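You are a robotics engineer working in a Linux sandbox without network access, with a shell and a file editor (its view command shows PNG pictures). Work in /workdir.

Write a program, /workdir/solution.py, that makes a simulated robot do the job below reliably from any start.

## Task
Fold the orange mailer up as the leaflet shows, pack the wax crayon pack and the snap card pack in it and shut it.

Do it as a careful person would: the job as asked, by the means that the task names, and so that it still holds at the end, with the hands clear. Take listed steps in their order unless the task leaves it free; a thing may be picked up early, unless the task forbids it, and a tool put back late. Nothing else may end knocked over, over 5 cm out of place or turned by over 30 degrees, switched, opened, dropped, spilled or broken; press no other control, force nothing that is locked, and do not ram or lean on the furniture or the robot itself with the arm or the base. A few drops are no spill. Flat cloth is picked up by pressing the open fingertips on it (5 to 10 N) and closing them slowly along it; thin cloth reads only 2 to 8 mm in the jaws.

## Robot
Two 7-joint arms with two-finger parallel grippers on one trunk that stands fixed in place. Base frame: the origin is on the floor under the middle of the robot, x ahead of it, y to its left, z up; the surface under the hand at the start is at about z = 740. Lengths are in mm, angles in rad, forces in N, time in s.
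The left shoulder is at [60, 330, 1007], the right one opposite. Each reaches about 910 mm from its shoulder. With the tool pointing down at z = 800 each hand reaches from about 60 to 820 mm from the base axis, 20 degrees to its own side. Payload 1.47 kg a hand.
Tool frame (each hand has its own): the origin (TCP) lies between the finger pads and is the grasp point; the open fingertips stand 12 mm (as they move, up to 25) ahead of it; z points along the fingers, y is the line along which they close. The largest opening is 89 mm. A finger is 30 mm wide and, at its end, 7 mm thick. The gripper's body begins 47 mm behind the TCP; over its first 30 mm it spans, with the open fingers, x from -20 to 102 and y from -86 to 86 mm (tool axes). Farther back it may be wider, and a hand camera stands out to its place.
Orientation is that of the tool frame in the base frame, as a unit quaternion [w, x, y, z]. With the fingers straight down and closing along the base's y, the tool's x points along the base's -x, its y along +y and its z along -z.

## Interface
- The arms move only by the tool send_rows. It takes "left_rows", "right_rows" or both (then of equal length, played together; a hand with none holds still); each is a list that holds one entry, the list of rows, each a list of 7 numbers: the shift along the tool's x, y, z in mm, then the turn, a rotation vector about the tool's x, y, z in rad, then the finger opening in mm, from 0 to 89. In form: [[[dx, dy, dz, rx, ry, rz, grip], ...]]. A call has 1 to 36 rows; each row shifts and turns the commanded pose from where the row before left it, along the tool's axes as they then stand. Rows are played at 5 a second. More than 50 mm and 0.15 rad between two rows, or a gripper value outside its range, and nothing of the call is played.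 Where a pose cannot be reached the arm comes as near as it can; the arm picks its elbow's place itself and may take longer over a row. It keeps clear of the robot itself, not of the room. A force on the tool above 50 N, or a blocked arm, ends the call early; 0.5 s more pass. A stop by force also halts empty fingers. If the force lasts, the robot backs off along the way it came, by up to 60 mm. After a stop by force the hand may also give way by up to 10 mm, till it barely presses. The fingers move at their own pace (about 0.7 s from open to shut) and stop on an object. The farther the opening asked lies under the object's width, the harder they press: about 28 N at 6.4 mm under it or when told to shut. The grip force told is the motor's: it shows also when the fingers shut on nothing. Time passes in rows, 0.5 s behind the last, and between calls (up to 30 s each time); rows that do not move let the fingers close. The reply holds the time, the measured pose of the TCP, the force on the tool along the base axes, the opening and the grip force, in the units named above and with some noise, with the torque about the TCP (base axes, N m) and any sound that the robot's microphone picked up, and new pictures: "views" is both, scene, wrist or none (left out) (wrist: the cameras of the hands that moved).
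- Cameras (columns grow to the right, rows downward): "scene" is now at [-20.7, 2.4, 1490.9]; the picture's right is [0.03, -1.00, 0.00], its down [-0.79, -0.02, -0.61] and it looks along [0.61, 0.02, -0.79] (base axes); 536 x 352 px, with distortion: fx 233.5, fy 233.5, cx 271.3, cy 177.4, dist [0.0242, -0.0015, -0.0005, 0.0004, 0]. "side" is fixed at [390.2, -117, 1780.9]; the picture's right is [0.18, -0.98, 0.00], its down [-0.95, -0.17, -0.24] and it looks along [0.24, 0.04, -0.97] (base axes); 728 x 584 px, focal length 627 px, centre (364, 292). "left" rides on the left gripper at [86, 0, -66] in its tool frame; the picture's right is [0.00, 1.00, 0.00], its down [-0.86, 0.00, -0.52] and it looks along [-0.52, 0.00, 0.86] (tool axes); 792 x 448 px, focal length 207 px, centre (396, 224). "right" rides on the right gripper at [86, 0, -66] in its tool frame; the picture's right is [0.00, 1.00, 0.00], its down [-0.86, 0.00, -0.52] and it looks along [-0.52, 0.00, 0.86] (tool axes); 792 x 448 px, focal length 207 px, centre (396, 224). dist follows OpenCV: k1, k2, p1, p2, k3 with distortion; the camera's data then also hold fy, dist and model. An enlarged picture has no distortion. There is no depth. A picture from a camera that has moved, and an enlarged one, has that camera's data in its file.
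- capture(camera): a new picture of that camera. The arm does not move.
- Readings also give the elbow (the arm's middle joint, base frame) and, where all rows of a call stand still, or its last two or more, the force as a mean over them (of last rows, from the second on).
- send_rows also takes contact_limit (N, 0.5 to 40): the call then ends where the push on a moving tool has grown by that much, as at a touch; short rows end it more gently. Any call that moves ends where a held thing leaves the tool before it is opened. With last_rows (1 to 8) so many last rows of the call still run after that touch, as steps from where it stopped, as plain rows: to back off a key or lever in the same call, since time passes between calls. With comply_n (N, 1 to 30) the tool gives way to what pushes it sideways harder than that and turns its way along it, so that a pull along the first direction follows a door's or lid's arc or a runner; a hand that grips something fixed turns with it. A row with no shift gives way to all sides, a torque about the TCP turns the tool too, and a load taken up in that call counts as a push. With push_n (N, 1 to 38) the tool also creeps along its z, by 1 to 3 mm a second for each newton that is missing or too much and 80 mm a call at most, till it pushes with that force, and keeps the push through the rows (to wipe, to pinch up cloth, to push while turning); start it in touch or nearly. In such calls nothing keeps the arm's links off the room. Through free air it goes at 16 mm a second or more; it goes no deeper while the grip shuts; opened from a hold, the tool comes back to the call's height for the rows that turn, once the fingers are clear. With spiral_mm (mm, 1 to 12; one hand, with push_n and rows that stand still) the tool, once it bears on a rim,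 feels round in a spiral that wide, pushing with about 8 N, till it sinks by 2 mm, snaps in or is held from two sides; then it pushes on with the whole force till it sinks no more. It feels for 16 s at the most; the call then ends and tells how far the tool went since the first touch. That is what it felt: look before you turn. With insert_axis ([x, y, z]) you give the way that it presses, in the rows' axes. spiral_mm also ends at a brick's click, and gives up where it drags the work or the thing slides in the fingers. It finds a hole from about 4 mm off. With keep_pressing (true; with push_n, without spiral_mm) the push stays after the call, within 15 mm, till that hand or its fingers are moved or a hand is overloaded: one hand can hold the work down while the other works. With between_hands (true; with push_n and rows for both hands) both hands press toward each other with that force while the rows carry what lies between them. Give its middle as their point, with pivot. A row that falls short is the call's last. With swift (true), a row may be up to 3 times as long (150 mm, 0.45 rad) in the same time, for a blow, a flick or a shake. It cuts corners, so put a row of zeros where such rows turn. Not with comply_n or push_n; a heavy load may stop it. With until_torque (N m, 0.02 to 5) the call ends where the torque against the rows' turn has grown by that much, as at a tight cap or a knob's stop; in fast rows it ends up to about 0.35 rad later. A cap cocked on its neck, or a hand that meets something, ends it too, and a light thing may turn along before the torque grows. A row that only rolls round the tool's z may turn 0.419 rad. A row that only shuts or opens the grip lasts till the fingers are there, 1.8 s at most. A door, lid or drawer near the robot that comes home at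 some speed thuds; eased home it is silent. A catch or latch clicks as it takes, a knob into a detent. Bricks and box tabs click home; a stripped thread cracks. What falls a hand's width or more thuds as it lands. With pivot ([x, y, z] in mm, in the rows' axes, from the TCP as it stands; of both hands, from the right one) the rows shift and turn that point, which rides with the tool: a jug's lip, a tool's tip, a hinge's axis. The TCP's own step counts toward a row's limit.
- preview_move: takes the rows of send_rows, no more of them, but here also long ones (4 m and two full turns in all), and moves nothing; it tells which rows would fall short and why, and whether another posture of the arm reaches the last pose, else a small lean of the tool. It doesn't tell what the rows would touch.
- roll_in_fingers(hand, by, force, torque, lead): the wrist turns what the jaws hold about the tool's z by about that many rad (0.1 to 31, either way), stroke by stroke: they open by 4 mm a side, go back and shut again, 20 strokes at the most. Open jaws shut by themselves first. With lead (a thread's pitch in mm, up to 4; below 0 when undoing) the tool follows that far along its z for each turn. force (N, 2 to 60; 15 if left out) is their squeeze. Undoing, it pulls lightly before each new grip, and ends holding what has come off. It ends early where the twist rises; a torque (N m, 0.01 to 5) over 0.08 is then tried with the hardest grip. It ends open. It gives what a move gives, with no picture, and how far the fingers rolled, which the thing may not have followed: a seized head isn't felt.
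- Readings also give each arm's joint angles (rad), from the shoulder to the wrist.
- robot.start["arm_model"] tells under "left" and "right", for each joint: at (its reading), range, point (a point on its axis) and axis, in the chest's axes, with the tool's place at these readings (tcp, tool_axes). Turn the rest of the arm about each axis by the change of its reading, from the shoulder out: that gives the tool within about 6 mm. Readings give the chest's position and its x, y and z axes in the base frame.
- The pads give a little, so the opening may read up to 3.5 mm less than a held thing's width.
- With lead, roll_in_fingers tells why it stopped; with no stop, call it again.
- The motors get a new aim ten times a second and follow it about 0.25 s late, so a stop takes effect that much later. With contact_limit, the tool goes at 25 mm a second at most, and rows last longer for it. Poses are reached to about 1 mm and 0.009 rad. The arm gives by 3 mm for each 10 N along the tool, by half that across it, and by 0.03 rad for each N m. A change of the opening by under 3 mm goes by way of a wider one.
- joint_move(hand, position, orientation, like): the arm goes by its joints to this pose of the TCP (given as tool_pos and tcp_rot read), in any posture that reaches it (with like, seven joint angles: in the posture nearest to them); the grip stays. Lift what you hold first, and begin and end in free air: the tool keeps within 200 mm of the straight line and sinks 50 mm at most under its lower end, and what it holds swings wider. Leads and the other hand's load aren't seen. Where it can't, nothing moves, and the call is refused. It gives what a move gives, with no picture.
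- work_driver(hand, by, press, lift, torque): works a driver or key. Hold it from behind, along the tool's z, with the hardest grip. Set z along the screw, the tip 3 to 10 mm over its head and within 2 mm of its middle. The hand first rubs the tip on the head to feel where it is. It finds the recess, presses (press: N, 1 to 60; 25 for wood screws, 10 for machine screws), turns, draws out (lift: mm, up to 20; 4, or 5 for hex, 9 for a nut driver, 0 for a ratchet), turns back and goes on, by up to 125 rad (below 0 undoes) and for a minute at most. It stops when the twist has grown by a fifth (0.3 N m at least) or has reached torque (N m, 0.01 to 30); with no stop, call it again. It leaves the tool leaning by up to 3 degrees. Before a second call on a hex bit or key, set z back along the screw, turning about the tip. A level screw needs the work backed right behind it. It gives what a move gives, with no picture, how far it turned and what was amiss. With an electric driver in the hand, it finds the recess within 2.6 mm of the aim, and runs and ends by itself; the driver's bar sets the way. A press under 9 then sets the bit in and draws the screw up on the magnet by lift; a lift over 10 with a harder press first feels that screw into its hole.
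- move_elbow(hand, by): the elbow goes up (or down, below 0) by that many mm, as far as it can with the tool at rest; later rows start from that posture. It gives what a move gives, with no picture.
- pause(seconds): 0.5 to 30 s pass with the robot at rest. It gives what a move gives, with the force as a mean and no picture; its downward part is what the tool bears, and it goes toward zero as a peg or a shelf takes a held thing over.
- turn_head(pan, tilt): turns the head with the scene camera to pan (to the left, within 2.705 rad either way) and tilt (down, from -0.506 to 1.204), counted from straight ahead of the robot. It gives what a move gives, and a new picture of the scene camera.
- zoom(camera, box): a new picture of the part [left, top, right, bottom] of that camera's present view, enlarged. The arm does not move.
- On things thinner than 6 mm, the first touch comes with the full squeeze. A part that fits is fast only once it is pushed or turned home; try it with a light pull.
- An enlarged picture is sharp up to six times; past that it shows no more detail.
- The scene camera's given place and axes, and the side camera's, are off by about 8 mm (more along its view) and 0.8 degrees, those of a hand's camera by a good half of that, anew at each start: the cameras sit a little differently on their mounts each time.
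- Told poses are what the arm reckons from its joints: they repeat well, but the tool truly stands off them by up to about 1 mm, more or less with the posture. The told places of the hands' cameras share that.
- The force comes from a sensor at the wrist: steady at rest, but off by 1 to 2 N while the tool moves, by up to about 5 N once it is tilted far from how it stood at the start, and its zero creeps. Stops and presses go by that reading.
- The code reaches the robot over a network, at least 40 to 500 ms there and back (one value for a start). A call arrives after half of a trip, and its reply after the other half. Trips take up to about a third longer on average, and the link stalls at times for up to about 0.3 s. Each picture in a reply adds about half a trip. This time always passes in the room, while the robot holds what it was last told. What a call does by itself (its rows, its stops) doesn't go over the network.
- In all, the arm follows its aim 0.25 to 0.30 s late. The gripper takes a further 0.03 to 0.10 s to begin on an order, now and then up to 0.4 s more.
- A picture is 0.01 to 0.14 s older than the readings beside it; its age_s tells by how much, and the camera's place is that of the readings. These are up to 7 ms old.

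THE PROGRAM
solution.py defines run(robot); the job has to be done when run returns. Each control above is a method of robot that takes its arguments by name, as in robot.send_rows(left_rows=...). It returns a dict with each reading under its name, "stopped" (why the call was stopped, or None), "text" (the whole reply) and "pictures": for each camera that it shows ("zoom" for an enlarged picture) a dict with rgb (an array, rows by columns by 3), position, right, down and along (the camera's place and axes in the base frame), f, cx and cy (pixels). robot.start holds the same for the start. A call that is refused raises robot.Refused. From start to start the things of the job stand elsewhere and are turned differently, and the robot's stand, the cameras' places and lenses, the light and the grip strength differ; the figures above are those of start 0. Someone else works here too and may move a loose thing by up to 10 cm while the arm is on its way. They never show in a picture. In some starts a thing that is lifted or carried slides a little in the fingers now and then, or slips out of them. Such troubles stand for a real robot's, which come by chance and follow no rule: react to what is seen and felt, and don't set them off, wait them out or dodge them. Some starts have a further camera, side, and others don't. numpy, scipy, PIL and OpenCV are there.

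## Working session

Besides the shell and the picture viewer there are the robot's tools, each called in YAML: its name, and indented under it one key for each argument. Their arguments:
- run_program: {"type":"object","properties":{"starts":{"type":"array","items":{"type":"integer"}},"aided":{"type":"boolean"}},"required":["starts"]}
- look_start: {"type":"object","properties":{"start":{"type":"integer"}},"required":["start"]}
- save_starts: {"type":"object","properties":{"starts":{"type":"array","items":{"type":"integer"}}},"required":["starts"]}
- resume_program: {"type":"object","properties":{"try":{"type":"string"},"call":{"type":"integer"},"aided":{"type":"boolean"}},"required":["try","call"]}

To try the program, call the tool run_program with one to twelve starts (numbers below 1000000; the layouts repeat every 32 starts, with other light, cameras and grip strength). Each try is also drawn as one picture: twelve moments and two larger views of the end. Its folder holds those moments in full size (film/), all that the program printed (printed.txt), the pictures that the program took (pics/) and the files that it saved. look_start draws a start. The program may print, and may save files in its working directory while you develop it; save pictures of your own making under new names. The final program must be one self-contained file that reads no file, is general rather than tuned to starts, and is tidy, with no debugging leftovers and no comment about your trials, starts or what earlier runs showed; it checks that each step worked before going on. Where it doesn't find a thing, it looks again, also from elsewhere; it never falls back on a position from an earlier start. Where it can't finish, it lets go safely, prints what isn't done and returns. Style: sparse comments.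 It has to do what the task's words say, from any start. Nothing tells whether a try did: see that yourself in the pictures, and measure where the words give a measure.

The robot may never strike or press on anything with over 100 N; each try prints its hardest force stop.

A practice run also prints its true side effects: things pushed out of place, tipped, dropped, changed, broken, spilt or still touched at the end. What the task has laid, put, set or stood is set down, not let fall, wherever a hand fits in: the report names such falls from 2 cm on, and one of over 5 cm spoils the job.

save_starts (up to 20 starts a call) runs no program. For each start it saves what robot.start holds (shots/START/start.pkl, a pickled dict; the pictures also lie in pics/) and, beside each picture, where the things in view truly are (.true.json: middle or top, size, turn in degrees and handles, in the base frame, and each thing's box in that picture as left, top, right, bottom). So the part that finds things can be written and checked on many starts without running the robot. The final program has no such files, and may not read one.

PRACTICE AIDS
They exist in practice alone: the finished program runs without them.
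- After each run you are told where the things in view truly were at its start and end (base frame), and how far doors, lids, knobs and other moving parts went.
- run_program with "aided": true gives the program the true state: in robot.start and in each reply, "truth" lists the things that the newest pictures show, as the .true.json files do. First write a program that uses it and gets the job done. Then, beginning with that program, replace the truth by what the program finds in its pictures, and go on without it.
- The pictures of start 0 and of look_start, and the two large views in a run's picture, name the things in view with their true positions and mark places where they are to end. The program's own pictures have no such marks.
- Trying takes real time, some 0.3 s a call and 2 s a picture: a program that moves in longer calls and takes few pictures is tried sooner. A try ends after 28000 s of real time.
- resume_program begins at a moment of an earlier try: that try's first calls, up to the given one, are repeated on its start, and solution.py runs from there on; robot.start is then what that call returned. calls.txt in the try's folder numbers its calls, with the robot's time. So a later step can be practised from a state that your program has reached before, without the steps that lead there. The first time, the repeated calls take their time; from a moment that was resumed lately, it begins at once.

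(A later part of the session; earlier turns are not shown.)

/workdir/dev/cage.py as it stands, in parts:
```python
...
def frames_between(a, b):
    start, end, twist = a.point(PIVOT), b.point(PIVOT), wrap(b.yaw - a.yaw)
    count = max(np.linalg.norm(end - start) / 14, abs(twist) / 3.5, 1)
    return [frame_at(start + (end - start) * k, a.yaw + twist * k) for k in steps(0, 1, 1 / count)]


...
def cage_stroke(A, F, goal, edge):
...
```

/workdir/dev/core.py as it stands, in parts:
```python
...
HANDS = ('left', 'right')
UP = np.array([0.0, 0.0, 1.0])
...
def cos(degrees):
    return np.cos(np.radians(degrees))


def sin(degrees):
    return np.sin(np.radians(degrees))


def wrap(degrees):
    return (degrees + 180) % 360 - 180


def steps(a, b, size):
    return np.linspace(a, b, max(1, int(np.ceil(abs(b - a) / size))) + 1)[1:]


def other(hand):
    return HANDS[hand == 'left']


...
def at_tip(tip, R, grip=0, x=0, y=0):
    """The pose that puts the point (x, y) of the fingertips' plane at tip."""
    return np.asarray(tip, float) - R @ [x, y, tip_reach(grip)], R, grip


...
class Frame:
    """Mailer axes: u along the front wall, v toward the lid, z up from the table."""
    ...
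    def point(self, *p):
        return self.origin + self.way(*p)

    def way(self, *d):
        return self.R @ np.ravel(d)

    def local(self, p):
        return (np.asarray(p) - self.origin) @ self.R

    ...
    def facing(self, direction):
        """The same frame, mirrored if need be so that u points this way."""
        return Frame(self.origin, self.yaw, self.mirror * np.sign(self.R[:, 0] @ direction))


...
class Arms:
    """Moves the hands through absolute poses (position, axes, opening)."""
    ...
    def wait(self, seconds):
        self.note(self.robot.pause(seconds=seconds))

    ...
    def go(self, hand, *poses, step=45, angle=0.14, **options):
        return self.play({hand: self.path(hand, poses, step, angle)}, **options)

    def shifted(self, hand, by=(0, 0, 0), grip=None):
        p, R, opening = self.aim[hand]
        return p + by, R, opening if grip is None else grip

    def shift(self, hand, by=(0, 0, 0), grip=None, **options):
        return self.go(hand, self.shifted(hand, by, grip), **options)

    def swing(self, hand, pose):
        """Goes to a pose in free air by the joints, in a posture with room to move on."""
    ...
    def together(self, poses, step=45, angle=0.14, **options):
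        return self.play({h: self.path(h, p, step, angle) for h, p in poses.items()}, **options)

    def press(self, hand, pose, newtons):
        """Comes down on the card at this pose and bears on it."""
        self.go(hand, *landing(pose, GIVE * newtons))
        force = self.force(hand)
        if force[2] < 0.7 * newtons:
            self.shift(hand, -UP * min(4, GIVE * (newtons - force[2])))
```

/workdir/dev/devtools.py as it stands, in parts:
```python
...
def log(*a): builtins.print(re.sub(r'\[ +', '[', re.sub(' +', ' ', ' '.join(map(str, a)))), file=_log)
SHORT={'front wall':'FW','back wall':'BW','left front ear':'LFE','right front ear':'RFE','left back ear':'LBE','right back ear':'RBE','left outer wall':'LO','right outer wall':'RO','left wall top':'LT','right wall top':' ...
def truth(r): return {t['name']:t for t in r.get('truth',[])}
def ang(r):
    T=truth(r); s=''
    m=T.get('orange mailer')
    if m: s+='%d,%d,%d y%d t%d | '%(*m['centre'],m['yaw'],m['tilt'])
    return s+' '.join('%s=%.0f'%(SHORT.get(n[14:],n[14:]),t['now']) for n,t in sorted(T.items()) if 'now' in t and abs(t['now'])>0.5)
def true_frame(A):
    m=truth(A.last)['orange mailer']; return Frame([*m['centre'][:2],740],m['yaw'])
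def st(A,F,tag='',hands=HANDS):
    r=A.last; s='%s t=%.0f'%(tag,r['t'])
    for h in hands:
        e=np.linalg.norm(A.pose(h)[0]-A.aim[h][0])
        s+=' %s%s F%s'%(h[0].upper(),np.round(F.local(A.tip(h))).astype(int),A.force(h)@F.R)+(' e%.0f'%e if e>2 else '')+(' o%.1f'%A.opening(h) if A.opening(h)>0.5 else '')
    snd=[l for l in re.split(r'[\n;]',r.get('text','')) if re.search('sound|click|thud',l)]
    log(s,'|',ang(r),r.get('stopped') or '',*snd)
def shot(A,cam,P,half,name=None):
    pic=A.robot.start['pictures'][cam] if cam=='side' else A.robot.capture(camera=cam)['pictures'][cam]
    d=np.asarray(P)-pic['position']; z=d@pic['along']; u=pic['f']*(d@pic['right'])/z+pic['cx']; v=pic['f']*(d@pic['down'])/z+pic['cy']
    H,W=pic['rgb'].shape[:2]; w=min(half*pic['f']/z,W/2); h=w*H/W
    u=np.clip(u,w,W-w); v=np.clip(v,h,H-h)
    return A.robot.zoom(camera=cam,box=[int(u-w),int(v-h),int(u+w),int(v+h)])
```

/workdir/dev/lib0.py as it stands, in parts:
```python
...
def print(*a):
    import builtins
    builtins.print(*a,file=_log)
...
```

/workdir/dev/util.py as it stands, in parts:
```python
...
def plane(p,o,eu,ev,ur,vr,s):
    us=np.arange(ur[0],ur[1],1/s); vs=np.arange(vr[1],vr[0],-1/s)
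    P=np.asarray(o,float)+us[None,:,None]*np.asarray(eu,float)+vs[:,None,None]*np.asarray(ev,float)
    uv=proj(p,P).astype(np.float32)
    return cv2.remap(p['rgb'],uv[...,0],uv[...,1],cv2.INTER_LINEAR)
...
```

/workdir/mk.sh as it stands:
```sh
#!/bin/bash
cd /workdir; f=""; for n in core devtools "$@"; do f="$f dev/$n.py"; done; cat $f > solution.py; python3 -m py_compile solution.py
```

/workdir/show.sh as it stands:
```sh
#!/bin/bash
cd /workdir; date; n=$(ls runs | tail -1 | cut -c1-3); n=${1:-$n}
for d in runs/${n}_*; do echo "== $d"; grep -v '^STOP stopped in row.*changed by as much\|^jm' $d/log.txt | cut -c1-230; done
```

run_program:
  starts: [0]
  aided: true

```text
start 0: the program crashed; ended at 25 s after 11 calls; force stops 0; side effects: none; picture: runs/019_start0/film.png
truly, at the start (base frame, mm): orange mailer middle [547.0, 40.0, 741.0], turned -108.0 degrees; wax crayon pack middle [614.0, 295.0, 749.0], turned 163.0 degrees; orange mailer inside top [551.0, 39.0, 743.0], turned -108.0 degrees; snap card pack middle [696.0, -403.0, 749.0], turned 177.0 degrees; orange mailer right inner wall middle [486.0, -144.0, 741.0], turned to 0.0 degrees (shut 90.0, open 0.0); orange mailer right wall top middle [497.0, -112.0, 741.0], turned to 0.0 degrees (shut 90.0, open 0.0); orange mailer right outer wall middle [508.0, -79.0, 741.0], turned to -0.0 degrees (shut 90.0, open 0.0); orange mailer right front ear middle [429.0, -42.0, 741.0], turned to -0.0 degrees (shut 90.0, open 0.0); orange mailer right back ear middle [593.0, -96.0, 741.0], turned to 0.0 degrees (shut 90.0, open 0.0); orange mailer left front ear middle [501.0, 176.0, 741.0], turned to -0.0 degrees (shut 90.0, open 0.0); orange mailer front wall middle [464.0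, 68.0, 741.0], turned to 0.0 degrees (shut 90.0, open 0.0); orange mailer left outer wall middle [586.0, 159.0, 741.0], turned to -0.0 degrees (shut 90.0, open 0.0); orange mailer left wall top middle [597.0, 192.0, 741.0], turned to 0.0 degrees (shut 90.0, open 0.0); orange mailer right lid wing middle [680.0, -115.0, 741.0], turned to 0.0 degrees (shut 90.0, open 0.0); orange mailer left inner wall middle [608.0, 224.0, 741.0], turned to 0.0 degrees (shut 90.0, open 0.0); orange mailer back wall middle [631.0, 12.0, 741.0], turned to -0.0 degrees (shut 90.0, open 0.0)
truly, at the end (base frame, mm): orange mailer middle [388.0, 59.0, 741.0], turned -179.0 degrees; wax crayon pack middle [614.0, 295.0, 749.0], turned 163.0 degrees; orange mailer inside top [388.0, 55.0, 743.0], turned -179.0 degrees; snap card pack middle [696.0, -403.0, 749.0], turned 177.0 degrees; orange mailer left front ear middle [501.0, 147.0, 745.0], turned to 8.1 degrees (shut 90.0, open 0.0); orange mailer right back ear middle [274.0, -29.0, 742.0], turned to 0.3 degrees (shut 90.0, open 0.0); orange mailer right wall top middle [228.0, 57.0, 742.0], turned to 0.7 degrees (shut 90.0, open 0.0); orange mailer left outer wall middle [513.0, 61.0, 742.0], turned to 0.2 degrees (shut 90.0, open 0.0); orange mailer left wall top middle [548.0, 61.0, 742.0], turned to 0.0 degrees (shut 90.0, open 0.0); orange mailer right inner wall middle [194.0, 57.0, 742.0], turned to 0.5 degrees (shut 90.0, open 0.0); orange mailer right outer wall middle [263.0, 58.0, 742.0], turned to 0.1 degrees (shut 90.0, open 0.0); orange mailer left inner wall middle [582.0, 61.0, 742.0], turned to -0.1 degrees (shut 90.0, open 0.0); orange mailer right lid wing middle [284.0, -117.0, 742.0], turned to 0.0 degrees (shut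 90.0, open 0.0); orange mailer front wall middle [387.0, 147.0, 742.0], turned to 0.0 degrees (shut 90.0, open 0.0); orange mailer back wall middle [389.0, -29.0, 742.0], turned to 0.0 degrees (shut 90.0, open 0.0); orange mailer left back ear middle [504.0, -26.0, 742.0], turned to 0.2 degrees (shut 90.0, open 0.0)
truly, parts that move: orange mailer right inner wall turns from 90 (shut) to 0 (open) degrees: 0 at the start, 0 to 0.5 on the way, 0.5 at the end; orange mailer right wall top turns from 90 (shut) to 0 (open) degrees: 0 at the start, 0 to 0.7 on the way, 0.7 at the end; orange mailer right outer wall turns from 90 (shut) to 0 (open) degrees: -0 at the start, -1 to 0.1 on the way, 0.1 at the end; orange mailer right front ear turns from 90 (shut) to 0 (open) degrees: -0 at the start, -0 to -0 on the way, 0 at the end; orange mailer right back ear turns from 90 (shut) to 0 (open) degrees: 0 at the start, 0 to 0.7 on the way, 0.3 at the end; orange mailer left front ear turns from 90 (shut) to 0 (open) degrees: -0 at the start, -0 to 8.1 on the way, 8.1 at the end; orange mailer front wall turns from 90 (shut) to 0 (open) degrees: 0 at the start, 0 to 0 on the way, 0 at the end; orange mailer left outer wall turns from 90 (shut) to 0 (open) degrees: -0 at the start, -0 to 0.2 on the way, 0.2 at the end
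Traceback (most recent call last):
  File "solution.py", line 374, in run
    cage_stroke(A, F, G, edge); F = true_frame(A)
    ~~~~~~~~~~~^^^^^^^^^^^^^^^
  File "solution.py", line 314, in cage_stroke
    A.swing(h, pose(h, F, 120, 8))
    ~~~~~~~^^^^^^^^^^^^^^^^^^^^^^^
  File "solution.py", line 218, in swing
    self.note(self.robot.joint_move(hand=hand, position=[*map(float, p)], orientation=[w, x, y, z],
              ~~~~~~~~~~~~~~~~~~~~~^^^^^^^^^^^^^^^^^^^^^^^^^^^^^^^^^^^^^^^^^^^^^^^^^^^^^^^^^^^^^^^^
Refused: it found no way there; nothing moved
```

```bash
cd /workdir; ./show.sh
```

```text
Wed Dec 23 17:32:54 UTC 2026
== runs/019_start0
stroke 38 38 {'left': ((-149.5, -74.5), (-1, -1)), 'right': ((149.5, 74.5), (1, 1))}
down t=9 L[-158 -82 0] F[-0. -2.2 4.2] e2 R[157 83 0] F[0.9 -1.2 3.7] e2 | 547,40,741 y-108 t0 | 
{'left': np.float64(-0.3585911711441667), 'right': np.float64(-0.458445151070191)}
moved [470.8 34.6] -111 t=14 L[-148 -76 0] F[2.3 -0.9 3.9] R[150 74 0] F[0.1 0.7 3.3] | 471,33,742 y-111 t0 | RBE=1 
moved [481.7 50.1] -139 t=16 L[-150 -75 0] F[0.7 -1.4 2.9] R[150 75 0] F[-0.5 1.2 2.8] | 480,49,742 y-138 t0 | RBE=1 
moved [498.5 58.9] -166 t=18 L[-149 -75 1] F[1.4 -1. 3.1] R[150 75 0] F[-0.4 1.9 2.6] | 497,58,742 y-165 t0 | 
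moved [456. 60.] 180 t=21 L[-149 -75 0] F[-1. -0. 2.] R[150 75 0] F[0.1 0.1 -0.4] | 458,60,742 y-179 t0 | 
moved [378. 60.] 180 t=23 L[-155 -77 2] F[-11.2 -1.5 0.4] e6 R[150 74 -1] F[-0.1 0.1 -0.2] | 387,61,742 y-179 t0 | LFE=2 RO=-1 
stroke 2 2 {'left': ((149.5, -74.5), (1, -1)), 'right': ((-149.5, 74.5), (-1, 1))}
```

```bash
cd /workdir; ls runs/019_start0/film; python3 -c "
import cv2;i=cv2.imread('runs/019_start0/film.png');print(i.shape)
cv2.imwrite('tmp/a.png',i[int(i.shape[0]*0.55):])"
```

```text
00_0s.png
01_0s.png
02_6s.png
03_6s.png
04_14s.png
05_14s.png
06_19s.png
07_19s.png
08_25s.png
09_25s.png
10_25s.png
11_25s.png
(1000, 1280, 3)
```

View /workdir/tmp/a.png

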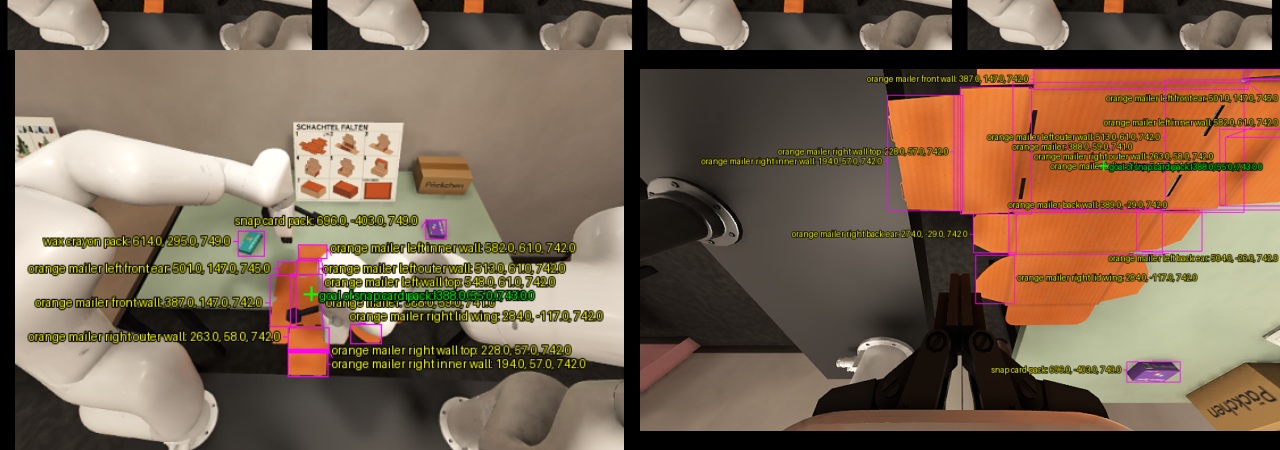

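```bash
cd /workdir; cat > dev/walls.py <<'EOF'

def wall_tool(F, s, e):
    """Tool axes that point at the front (s = -1) or back (1) wall from outside, e degrees downward."""
    return F.tool([0, -s * cos(e), -sin(e)], [1, 0, 0])


def on_wall(F, s, u, a, r, out):
    """The point r up a wall that is folded by a degrees, and out from its middle plane."""
    return F.point(u, s * (57 + r * cos(a) + out * sin(a)), 1.3 + r * sin(a) - out * cos(a))


def under_edge(F, s, u, a, e, length, below=13, grip=0):
    R = wall_tool(F, s, e)
    upper = F.way(0, -s * sin(e), cos(e))
    return at_tip(on_wall(F, s, u, a, length, 1.3) + 20 * R[:, 2] - below * upper, R, grip)


def on_face(F, s, u, a, e, r):
    return at_tip(on_wall(F, s, u, a, r, 1.3 + 6 * abs(cos(a - e))), wall_tool(F, s, e))


def astride(F, u, a, grip=0, r=36):
    return at_tip(on_wall(F, -1, u, a, r, 0), wall_tool(F, -1, a), grip)


def scoop_front(A, F, front, back):
    R = wall_tool(F, 1, 60)
    A.swing(back, at_tip(F.point(-35, 70, 130), R))
    start = under_edge(F, -1, -45, -6, 45, 62, -18, 36)
    out = F.way(0, -30, 0)
    A.swing(front, (start[0] + out + 130 * UP, *start[1:]))
    A.press(back, at_tip(F.point(-35, 42, 5.5), R), 20); st(A, F, 'hold')
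    A.go(front, (start[0] + out + 50 * UP, *start[1:]), (start[0] + out, *start[1:]), start); st(A, F, 'under')
    A.go(front, *[under_edge(F, -1, -45, a, 45, 62, -18, 36) for a in steps(-6, 45, 7)]); st(A, F, 'a45')
    A.go(front, *[astride(F, -45, 45, g) for g in (30, 20, 10, 0, 0, 0)]); st(A, F, 'pinch')
    A.go(front, *[astride(F, -45, a) for a in steps(45, 90, 7)]); st(A, F, 'a90')
    A.shift(back, F.way(0, 40, 130)); st(A, F, 'free')


def carry(A, hand, F, goal, lift=3):
    p, R, grip = A.aim[hand]
    place, tool = F.local(p), F.R.T @ R
    frames = [Frame(G.origin, G.yaw, F.mirror) for G in frames_between(F, goal)]
    A.go(hand, *[(G.point(place) + lift * UP * (G is not frames[-1]), G.R @ tool, grip) for G in [F] + frames + frames[-1:]])
    st(A, frames[-1], 'carried %s %.0f' % (goal.origin[:2], goal.yaw))
    return frames[-1]


def fold_walls(A, F, front, back):
    R = wall_tool(F, 1, 45)
    A.swing(back, at_tip(F.point(0, 90, 130), R))
    A.press(back, at_tip(F.point(0, 42, 6.7), R), 20); st(A, F, 'hold')
    A.go(front, *[astride(F, -45, a) for a in steps(90, 50, 8)], astride(F, -45, 45, 20), astride(F, -45, 45, 20), astride(F, -45, 45, 20, 85)); st(A, F, 'let go')
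    A.go(front, on_face(F, -1, 0, 30, 45, 85), *[under_edge(F, -1, 0, a, 45, 62) for a in steps(26, 60, 9)],
         *[on_face(F, -1, 0, a, 45, 40) for a in steps(66, 135, 9)]); st(A, F, 'a135')
    for a in (148, 156, 162):
        A.go(front, on_face(F, -1, 0, a, 45, 40)); st(A, F, 'a%d' % a)
    A.shift(back, F.way(0, 0, 25), step=5); st(A, F, 'released')
    p, Q, _ = under_edge(F, 1, -45, -2, 45, 229.5)
    A.go(back, A.shifted(back, F.way(0, 40, 40)), (p + F.way(0, 35, 70), Q, 0), (p + F.way(0, 35, 0), Q, 0), (p, Q, 0)); st(A, F, 'under')
    A.go(back, *[under_edge(F, 1, -45, a, 45, 229.5) for a in steps(-2, 60, 6)]); st(A, F, 'b60')
    A.go(back, *[on_face(F, 1, -45, a, 45, 207) for a in steps(60, 100, 8)]); st(A, F, 'b100')
    A.go(back, *[on_face(F, 1, -45, a, 45, 207) for a in steps(100, 50, 10)], on_face(F, 1, -45, 25, 30, 207)); st(A, F, 'off')
    A.go(back, at_tip(F.point(0, 145, 28), wall_tool(F, 1, 30))); st(A, F, 'low')
    A.go(back, on_face(F, 1, 0, 70, 30, 40), step=15); st(A, F, 'b70')
    A.go(back, *[on_face(F, 1, 0, a, 30 + (a - 70) * 15 / 65, 40) for a in steps(70, 135, 9)]); st(A, F, 'b135')
    for a in (148, 156, 162, 168):
        A.go(back, on_face(F, 1, 0, a, 45, 40)); st(A, F, 'b%d' % a)
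    shot(A, 'scene', F.point(0, 0, 50), 250)
    A.wait(10); st(A, F, 'held')
    A.together({h: [on_face(F, s, 0, a, 45, 40) for a in steps(160, 70, 12)] + [at_tip(F.point(0, s * 190, 70), wall_tool(F, s, 45))] for h, s in ((front, -1), (back, 1))}); st(A, F, 'done')
    shot(A, 'scene', F.point(0, 0, 50), 250)
EOF
cat > dev/e10.py <<'EOF'

def run(robot):
    A = Arms(robot); t0 = time.time(); F = true_frame(A); edge = 348
    s = 1 if abs(F.yaw) < 90 else -1
    back = HANDS[s < 0]; front = other(back)
    G = Frame([edge + 72, -20 * s, 740], -90 + 40 * s)
    for i in range(3):
        cage_stroke(A, F, G, edge); F = true_frame(A)
        if abs(wrap(F.yaw - G.yaw)) < 5 and abs(F.origin[0] - G.origin[0]) < 10: break
    else: return
    F = F.facing([1, 0, 0])
    scoop_front(A, F, front, back)
    F = carry(A, front, F, Frame([edge + 110, -40 * s, 740], -90 + 115 * s))
    fold_walls(A, F, front, back)
    log(time.time() - t0)
EOF
./mk.sh cage walls e10
```

```text
(no output)
```

run_program:
  starts: [0]
  aided: true

```text
start 0: the program ran to its end; ended at 107 s after 42 calls; force stops 0; side effects: gift mailer front is still touched; picture: runs/020_start0/film.png
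truly, at the start (base frame, mm): orange mailer middle [547.0, 40.0, 741.0], turned -108.0 degrees; wax crayon pack middle [614.0, 295.0, 749.0], turned 163.0 degrees; orange mailer inside top [551.0, 39.0, 743.0], turned -108.0 degrees; snap card pack middle [696.0, -403.0, 749.0], turned 177.0 degrees; orange mailer right inner wall middle [486.0, -144.0, 741.0], turned to 0.0 degrees (shut 90.0, open 0.0); orange mailer right wall top middle [497.0, -112.0, 741.0], turned to 0.0 degrees (shut 90.0, open 0.0); orange mailer right outer wall middle [508.0, -79.0, 741.0], turned to -0.0 degrees (shut 90.0, open 0.0); orange mailer right front ear middle [429.0, -42.0, 741.0], turned to -0.0 degrees (shut 90.0, open 0.0); orange mailer right back ear middle [593.0, -96.0, 741.0], turned to 0.0 degrees (shut 90.0, open 0.0); orange mailer left front ear middle [501.0, 176.0, 741.0], turned to -0.0 degrees (shut 90.0, open 0.0); orange mailer front wall middle [464.0, 68.0, 741.0], turned to 0.0 degrees (shut 90.0, open 0.0); orange mailer left outer wall middle [586.0, 159.0, 741.0], turned to -0.0 degrees (shut 90.0, open 0.0); orange mailer left wall top middle [597.0, 192.0, 741.0], turned to 0.0 degrees (shut 90.0, open 0.0); orange mailer right lid wing middle [680.0, -115.0, 741.0], turned to 0.0 degrees (shut 90.0, open 0.0); orange mailer left inner wall middle [608.0, 224.0, 741.0], turned to 0.0 degrees (shut 90.0, open 0.0); orange mailer back wall middle [631.0, 12.0, 741.0], turned to -0.0 degrees (shut 90.0, open 0.0)
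truly, at the end (base frame, mm): orange mailer middle [468.0, 47.0, 766.0], turned 160.0 degrees; wax crayon pack middle [614.0, 295.0, 749.0], turned 163.0 degrees; orange mailer inside top [467.0, 43.0, 766.0], turned 160.0 degrees; snap card pack middle [696.0, -403.0, 749.0], turned 177.0 degrees; orange mailer front wall middle [487.0, 100.0, 807.0], turned to 79.6 degrees (shut 90.0, open 0.0); orange mailer right front ear middle [379.0, 139.0, 805.0], turned to 1.0 degrees (shut 90.0, open 0.0); orange mailer back wall middle [438.0, -35.0, 753.0], turned to 3.9 degrees (shut 90.0, open 0.0); orange mailer lid middle [408.0, -115.0, 747.0], turned to 3.2 degrees (shut 90.0, open 0.0); orange mailer right outer wall middle [351.0, 90.0, 765.0], turned to 0.4 degrees (shut 90.0, open 0.0); orange mailer right back ear middle [331.0, 7.0, 752.0], turned to 0.4 degrees (shut 90.0, open 0.0); orange mailer right lid wing middle [309.0, -79.0, 746.0], turned to 0.3 degrees (shut 90.0, open 0.0); orange mailer right wall top middle [318.0, 102.0, 765.0], turned to -0.0 degrees (shut 90.0, open 0.0); orange mailer left lid wing middle [507.0, -152.0, 747.0], turned to 0.1 degrees (shut 90.0, open 0.0); orange mailer left back ear middle [546.0, -73.0, 753.0], turned to 0.4 degrees (shut 90.0, open 0.0); orange mailer tuck flap middle [379.0, -193.0, 743.0], turned to 0.4 degrees (shut 90.0, open 0.0); orange mailer left front ear middle [595.0, 60.0, 806.0], turned to 0.0 degrees (shut 90.0, open 0.0)
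truly, parts that move: orange mailer right inner wall turns from 90 (shut) to 0 (open) degrees: 0 at the start, 0 to 0 on the way, -0 at the end; orange mailer right wall top turns from 90 (shut) to 0 (open) degrees: 0 at the start, 0 to 0 on the way, -0 at the end; orange mailer right outer wall turns from 90 (shut) to 0 (open) degrees: -0 at the start, -0 to 2 on the way, 0.4 at the end; orange mailer right front ear turns from 90 (shut) to 0 (open) degrees: -0 at the start, -0.4 to 1.3 on the way, 1 at the end; orange mailer right back ear turns from 90 (shut) to 0 (open) degrees: 0 at the start, 0 to 0.4 on the way, 0.4 at the end; orange mailer left front ear turns from 90 (shut) to 0 (open) degrees: -0 at the start, -0 to -0 on the way, 0 at the end; orange mailer front wall turns from 90 (shut) to 0 (open) degrees: 0 at the start, -0.1 to 88.9 on the way, 79.6 at the end; orange mailer left outer wall turns from 90 (shut) to 0 (open) degrees: -0 at the start, -0 to 1.4 on the way, 0.4 at the end
```

```bash
cd /workdir; ./show.sh
```

```text
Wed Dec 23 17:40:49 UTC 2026
== runs/020_start0
stroke 19 19 {'left': ((-149.5, 74.5), (-1, 1)), 'right': ((149.5, -74.5), (1, -1))}
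down t=12 L[-158 83 0] F[0.1 -1.3 3.4] e2 R[157 -82 0] F[1.1 0.2 4.2] e2 | 547,40,741 y-108 t0 | 
{'left': np.float64(-0.2585911054967027), 'right': np.float64(-0.5585424773834802)}
moved [470.7 8.7] -111 t=16 L[-148 73 0] F[-1.2 -1.9 3.8] R[151 -74 0] F[2.8 1.1 4.5] | 473,6,742 y-110 t0 | 
moved [454.4 20. ] -130 t=18 L[-150 75 0] F[-1.9 1.2 1.9] R[150 -74 -1] F[0.9 -0.6 -0.2] | 457,17,742 y-129 t0 | 
moved [420. 20.] -130 t=20 L[-150 74 0] F[-1.9 1.2 2.9] R[150 -75 -1] F[0.6 -0. 0. ] | 422,18,742 y-129 t0 | 
hold t=33 L[-45 -122 122] F[-0.3 0.6 0.1] R[-34 42 4] F[-5.4 -2.1 17.5] e8 | 421,19,741 y-129 t0 | RFE=1 
under t=35 L[-45 -92 -8] F[-0.3 0.9 0.1] o36.0 R[-34 42 4] F[-4.8 -1.9 17.3] e8 | 421,19,741 y-129 t0 | RFE=1 
a45 t=37 L[-45 -79 42] F[-0. -4.5 -0.4] e4 o36.7 R[-33 44 6] F[-5.5 -0.1 21.1] e10 | 423,18,753 y-129 t12 | BW=12 FW=10 LO=1 RFE=1 RO=2 
pinch t=45 L[-45 -78 29] F[0.8 4.1 -0.3] e4 o4.1 R[-33 44 5] F[-3.6 -0.7 17.3] e9 | 422,19,745 y-129 t4 | BW=4 FW=38 LO=1 RFE=1 RO=1 
a90 t=47 L[-45 -56 37] F[0.1 -0.1 0. ] o2.9 R[-33 43 4] F[-3.2 -1.4 16.5] e8 | 422,19,743 y-129 t2 | BW=2 FW=87 LO=1 RFE=1 RO=1 
free t=49 L[-45 -56 37] F[-0.2 -0.2 1.3] o2.9 R[-35 82 126] F[-0.1 0.1 -0.3] | 422,19,743 y-129 t2 | BW=2 FW=87 LO=1 RFE=1 RO=1 
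carried [458. 40.] -205 t=54 L[-49 -54 40] F[0. 0. 0.8] e6 o2.9 R[46 90 126] F[0.1 0.2 -0.2] | 459,39,744 y158 t3 | BW=3 FW=86 RFE=1 
hold t=60 L[-49 -54 40] F[0.8 -0.6 0. ] e6 o2.9 R[0 41 6] F[-3.2 5.2 18.1] e9 | 459,40,744 y158 t3 | BW=3 FW=86 RFE=1 
let go t=62 L[-49 -54 40] F[1.4 -1.7 -0.2] e82 o2.9 R[0 41 6] F[-3.4 5.5 18.4] e9 | 459,40,744 y159 t3 | BW=3 FW=86 RFE=1 
a135 t=63 L[-46 -56 38] F[-5. -0.2 -0.3] e49 o3.1 R[3 40 6] F[0.5 2. 15.2] e9 | 462,39,743 y158 t2 | BW=2 FW=87 RFE=1 
a148 t=64 L[-45 -56 34] F[-6.7 -1.5 5.6] e50 o3.1 R[3 39 6] F[0.4 1.8 15.3] e9 | 462,39,741 y158 t0 | FW=89 RFE=1 
a156 t=65 L[-44 -56 32] F[-7.6 -0.3 12.3] e51 o3.1 R[3 39 6] F[0.5 1.8 15.1] e9 | 462,39,741 y158 t0 | FW=89 RFE=1 
a162 t=66 L[-43 -56 29] F[-5.5 0.7 14.2] e51 o3.1 R[3 39 6] F[0.6 1.4 14.7] e9 | 462,39,741 y158 t0 | FW=89 RFE=1 
released t=68 L[-42 -56 29] F[-4. 0.7 13.2] e50 o3.1 R[0 42 22] F[-0.4 0.4 -0.3] | 463,40,741 y158 t0 | FW=89 RFE=1 
under t=73 L[-42 -56 29] F[-3. 0.7 12.3] e50 o3.1 R[-45 316 -5] F[-0.3 0.3 -0.2] e44 | 464,40,741 y158 t0 | FW=89 RFE=1 
b60 t=76 L[-42 -57 29] F[-2.6 1.1 12.3] e50 o3.1 R[-44 204 202] F[-0.3 0.3 -0.1] e44 | 464,40,741 y159 t0 | FW=89 RFE=1 
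b100 t=78 L[-42 -57 29] F[-2.9 1.3 12.1] e50 o3.1 R[-45 61 233] F[-0.8 0. 0. ] e44 | 464,40,741 y159 t0 | FW=89 RFE=1 
off t=81 L[-42 -57 29] F[-2.2 0.9 11.3] e50 o3.1 R[-45 283 108] F[-0.1 0. 0. ] e44 | 464,40,741 y159 t0 | FW=89 RFE=1 
low t=82 L[-42 -57 28] F[-2.6 2.1 11.7] e50 o3.1 R[1 180 55] F[-0.5 -0.2 -0.1] e44 | 465,40,741 y159 t0 | FW=89 RFE=1 
b70 t=84 L[-42 -57 28] F[-1.7 0.9 10.8] e50 o3.1 R[0 112 63] F[-0.5 0.4 -0.2] e44 | 465,40,741 y159 t0 | FW=89 RFE=1 
b135 t=87 L[-42 -57 28] F[-1.9 1. 10.2] e50 o3.1 R[0 65 57] F[-0.5 0. 0.2] e44 | 465,40,741 y159 t0 | FW=89 RFE=1 
b148 t=89 L[-42 -57 28] F[-2.2 0.7 10.6] e50 o3.1 R[0 60 51] F[-0.4 0.2 -0.1] e44 | 465,40,741 y159 t0 | FW=89 RFE=1 
b156 t=90 L[-42 -57 28] F[-2.6 0.6 11.1] e50 o3.1 R[0 57 47] F[-0.6 0.1 0. ] e44 | 465,40,741 y159 t0 | FW=89 RFE=1 
b162 t=91 L[-42 -57 28] F[-2.6 0.4 11. ] e50 o3.1 R[0 55 44] F[-0.5 0.2 -0.1] e44 | 465,40,741 y159 t0 | FW=89 RFE=1 
b168 t=92 L[-42 -57 28] F[-2. 0.6 10.4] e50 o3.1 R[0 54 40] F[-0.4 -0. -0.3] e43 | 465,40,741 y159 t0 | FW=89 RFE=1 
held t=104 L[-41 -57 28] F[-1.4 0.5 10.7] e49 o3.1 R[0 54 40] F[-0.4 0.2 -0.3] e44 | 465,40,741 y159 t0 | FW=89 RFE=1 
done t=106 L[-43 -63 62] F[-0. -0.1 -0.4] e151 o2.9 R[0 96 68] F[-0.2 -0.2 -0.2] e94 | 468,47,766 y160 t10 | BW=4 FW=80 lid=3 RFE=1 
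240.12721490859985
```

```bash
cd /workdir; sed -n 17,34p runs/020_start0/calls.txt | tr '\n' ';'; cat > dev/e11.py <<'EOF'

def run(robot):
    A = Arms(robot); edge=348; s=-1
    log(robot.start['text'][:900])
    F = Frame([edge + 110, -40 * s, 740], -90 + 115 * s).facing([1,0,0])
    A.aim['left'] = (*A.aim['left'][:2], 0)
    A.go('left', *[astride(F, -45, a) for a in steps(90, 50, 8)], astride(F, -45, 45, 20)); log(A.last['text'][:1200])
    p, Q, _ = under_edge(F, 1, -45, -2, 45, 229.5)
    A.go('right', A.shifted('right', F.way(0, 40, 40)), (p + F.way(0, 35, 70), Q, 0), (p + F.way(0, 35, 0), Q, 0), (p, Q, 0)); log(A.last['text'][:1200])
    shot(A, 'scene', F.point(0, 0, 50), 900)
EOF
./mk.sh cage walls e11
```

```text
17 54.4 s send_rows;18 56.9 s joint_move;19 60.4 s send_rows;20 61.5 s send_rows;21 62.6 s send_rows;22 63.7 s send_rows;23 64.8 s send_rows;24 65.9 s send_rows;25 67.8 s send_rows;26 72.6 s send_rows;27 76.4 s send_rows;28 78.3 s send_rows;29 80.8 s send_rows;30 82.3 s send_rows;31 84.2 s send_rows;32 86.7 s send_rows;33 88.6 s send_rows;34 89.7 s send_rows;
```

resume_program:
  try: "020_start0"
  call: 19

```text
start 0: the program ran to its end; ended at 67 s after 4 calls; force stops 0; side effects: gift mailer front is still touched; picture: runs/021_start0/film.png
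truly, at the start (base frame, mm): orange mailer middle [547.0, 40.0, 741.0], turned -108.0 degrees; wax crayon pack middle [614.0, 295.0, 749.0], turned 163.0 degrees; orange mailer inside top [551.0, 39.0, 743.0], turned -108.0 degrees; snap card pack middle [696.0, -403.0, 749.0], turned 177.0 degrees; orange mailer right inner wall middle [486.0, -144.0, 741.0], turned to 0.0 degrees (shut 90.0, open 0.0); orange mailer right wall top middle [497.0, -112.0, 741.0], turned to 0.0 degrees (shut 90.0, open 0.0); orange mailer right outer wall middle [508.0, -79.0, 741.0], turned to -0.0 degrees (shut 90.0, open 0.0); orange mailer right front ear middle [429.0, -42.0, 741.0], turned to -0.0 degrees (shut 90.0, open 0.0); orange mailer right back ear middle [593.0, -96.0, 741.0], turned to 0.0 degrees (shut 90.0, open 0.0); orange mailer left front ear middle [501.0, 176.0, 741.0], turned to -0.0 degrees (shut 90.0, open 0.0); orange mailer front wall middle [464.0, 68.0, 741.0], turned to 0.0 degrees (shut 90.0, open 0.0); orange mailer left outer wall middle [586.0, 159.0, 741.0], turned to -0.0 degrees (shut 90.0, open 0.0); orange mailer left wall top middle [597.0, 192.0, 741.0], turned to 0.0 degrees (shut 90.0, open 0.0); orange mailer right lid wing middle [680.0, -115.0, 741.0], turned to 0.0 degrees (shut 90.0, open 0.0); orange mailer left inner wall middle [608.0, 224.0, 741.0], turned to 0.0 degrees (shut 90.0, open 0.0); orange mailer back wall middle [631.0, 12.0, 741.0], turned to -0.0 degrees (shut 90.0, open 0.0)
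truly, at the end (base frame, mm): orange mailer middle [459.0, 39.0, 744.0], turned 158.0 degrees; wax crayon pack middle [614.0, 295.0, 749.0], turned 163.0 degrees; orange mailer inside top [457.0, 35.0, 746.0], turned 158.0 degrees; snap card pack middle [696.0, -403.0, 749.0], turned 177.0 degrees; orange mailer front wall middle [479.0, 92.0, 778.0], turned to 86.4 degrees (shut 90.0, open 0.0); orange mailer right front ear middle [372.0, 133.0, 777.0], turned to 1.1 degrees (shut 90.0, open 0.0); orange mailer tuck flap middle [364.0, -200.0, 742.0], turned to -0.0 degrees (shut 90.0, open 0.0); orange mailer right outer wall middle [342.0, 85.0, 745.0], turned to 0.4 degrees (shut 90.0, open 0.0); orange mailer right lid wing middle [296.0, -85.0, 742.0], turned to 0.3 degrees (shut 90.0, open 0.0); orange mailer lid middle [394.0, -124.0, 742.0], turned to 0.1 degrees (shut 90.0, open 0.0); orange mailer right wall top middle [310.0, 97.0, 745.0], turned to 0.0 degrees (shut 90.0, open 0.0); orange mailer left front ear middle [586.0, 49.0, 777.0], turned to 0.0 degrees (shut 90.0, open 0.0); orange mailer back wall middle [426.0, -43.0, 742.0], turned to 2.8 degrees (shut 90.0, open 0.0); orange mailer right inner wall middle [278.0, 110.0, 745.0], turned to 0.0 degrees (shut 90.0, open 0.0); orange mailer right back ear middle [320.0, 0.0, 742.0], turned to 0.4 degrees (shut 90.0, open 0.0); orange mailer left outer wall middle [575.0, -7.0, 745.0], turned to 0.4 degrees (shut 90.0, open 0.0)
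truly, parts that move: orange mailer right inner wall turns from 90 (shut) to 0 (open) degrees: 0 at the start, 0 to 0 on the way, 0 at the end; orange mailer right wall top turns from 90 (shut) to 0 (open) degrees: 0 at the start, 0 to 0 on the way, 0 at the end; orange mailer right outer wall turns from 90 (shut) to 0 (open) degrees: -0 at the start, -0 to 2 on the way, 0.4 at the end; orange mailer right front ear turns from 90 (shut) to 0 (open) degrees: -0 at the start, -0.4 to 1.3 on the way, 1.1 at the end; orange mailer right back ear turns from 90 (shut) to 0 (open) degrees: 0 at the start, 0 to 0.4 on the way, 0.4 at the end; orange mailer left front ear turns from 90 (shut) to 0 (open) degrees: -0 at the start, -0 to -0 on the way, 0 at the end; orange mailer front wall turns from 90 (shut) to 0 (open) degrees: 0 at the start, -0.1 to 87.2 on the way, 86.4 at the end; orange mailer left outer wall turns from 90 (shut) to 0 (open) degrees: -0 at the start, -0 to 1.4 on the way, 0.4 at the end
```

```bash
cd /workdir; cat runs/021*/log.txt; ls runs/021*/pics
```

```text
t: 60.4
left_tool_pos: [436.0, 109.7, 804.2]
left_tcp_rot: [0.001, 0.982, -0.187, -0.001]
left_contact_force: [1.0, 0.2, 0.0]
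left_ft_torque: [-0.07, 0.01, 0.02]
left_opening: 2.9
left_grasp_force: 11.8
left_joint angles: [0.59, 0.588, -0.091, 1.717, -3.068, -0.841, -3.053]
left_elbow: [234.1, 219.2, 1221.9]
right_tool_pos: [433.7, -13.0, 763.4]
right_tcp_rot: [-0.379, 0.9, -0.196, 0.085]
right_contact_force: [-5.1, -3.4, 18.1]
right_ft_torque: [0.1, -0.04, 0.02]
right_opening: 0.0
right_grasp_force: 22.4
right_joint angles: [0.644, 0.346, -0.007, 2.374, 2.269, 0.463, -1.121]
right_elbow: [178.8, -241.2, 1265.1]
right joints allow a turn about the tool's z of: [5.411, -2.094]
chest position: [-0.3, -0.0, 1007.0]
chest axes: [[1.0, 0.0, 0.0003], [0.0, 1.0, 0.0], [-0.0003, 0.0, 1.0]]
head pan, tilt: [0.028, 0.911]
t: 61.5
left_tool_pos: [436.0, 109.7, 804.2]
left_tcp_rot: [0.001, 0.982, -0.187, -0.001]
left_contact_force: [1.6, 0.3, -0.4]
left_ft_torque: [-0.06, 0.08, 0.02]
left_opening: 2.9
left_grasp_force: 12.0
left_joint angles: [0.59, 0.588, -0.091, 1.717, -3.068, -0.841, -3.053]
left_elbow: [234.1, 219.2, 1221.9]
left hand out of reach, approached as far as the arm can: row 1 (row 1: joint 5, 7 at its end (1 is at the shoulder); short by 7.0 mm and 0.07 rad)
right_tool_pos: [433.7, -13.0, 763.4]
right_tcp_rot: [-0.379, 0.9, -0.196, 0.085]
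right_contact_force: [-5.2, -3.5, 18.3]
right_ft_torque: [0.1, -0.04, 0.0]
right_opening: 0.0
right_grasp_force: 23.0
right_joint angles: [0.644, 0.346, -0.007, 2.374, 2.269, 0.464, -1.121]
right_elbow: [178.8, -241.2, 1265.1]
left joints allow a turn about the tool's z of: [0.0, -6.283]
chest position: [-0.3, -0.0, 1007.0]
chest axes: [[1.0, 0.0, 0.0003], [0.0, 1.0, 0.0], [-0.0003, 0.0, 1.0]]
head pan, tilt: [0.028, 0.911]
t: 65.7
left_tool_pos: [436.1, 108.8, 804.3]
left_tcp_rot: [0.002, 0.982, -0.187, -0.001]
left_contact_force: [-0.2, -0.2, 0.6]
left_ft_torque: [-0.12, 0.09, 0.0]
left_opening: 2.9
left_grasp_force: 11.4
left_joint angles: [0.59, 0.588, -0.089, 1.716, -3.067, -0.843, -3.054]
left_elbow: [234.1, 219.2, 1221.9]
right_tool_pos: [288.6, -211.4, 720.4]
right_tcp_rot: [-0.367, 0.904, -0.205, 0.079]
right_contact_force: [-0.4, 0.2, 0.0]
right_ft_torque: [-0.01, -0.06, -0.03]
right_opening: 0.0
right_grasp_force: 22.8
right_joint angles: [1.838, -0.574, -1.969, 2.89, 2.18, 0.279, -1.976]
right_elbow: [152.9, -487.1, 1241.9]
right joints allow a turn about the tool's z of: [2.269, -1.396]
chest position: [0.0, -0.0, 1007.0]
chest axes: [[1.0, 0.0, 0.0], [0.0, 1.0, -0.0001], [0.0, 0.0001, 1.0]]
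head pan, tilt: [0.028, 0.911]
032_scene.json
032_scene.png
033_zoom.json
033_zoom.png
```

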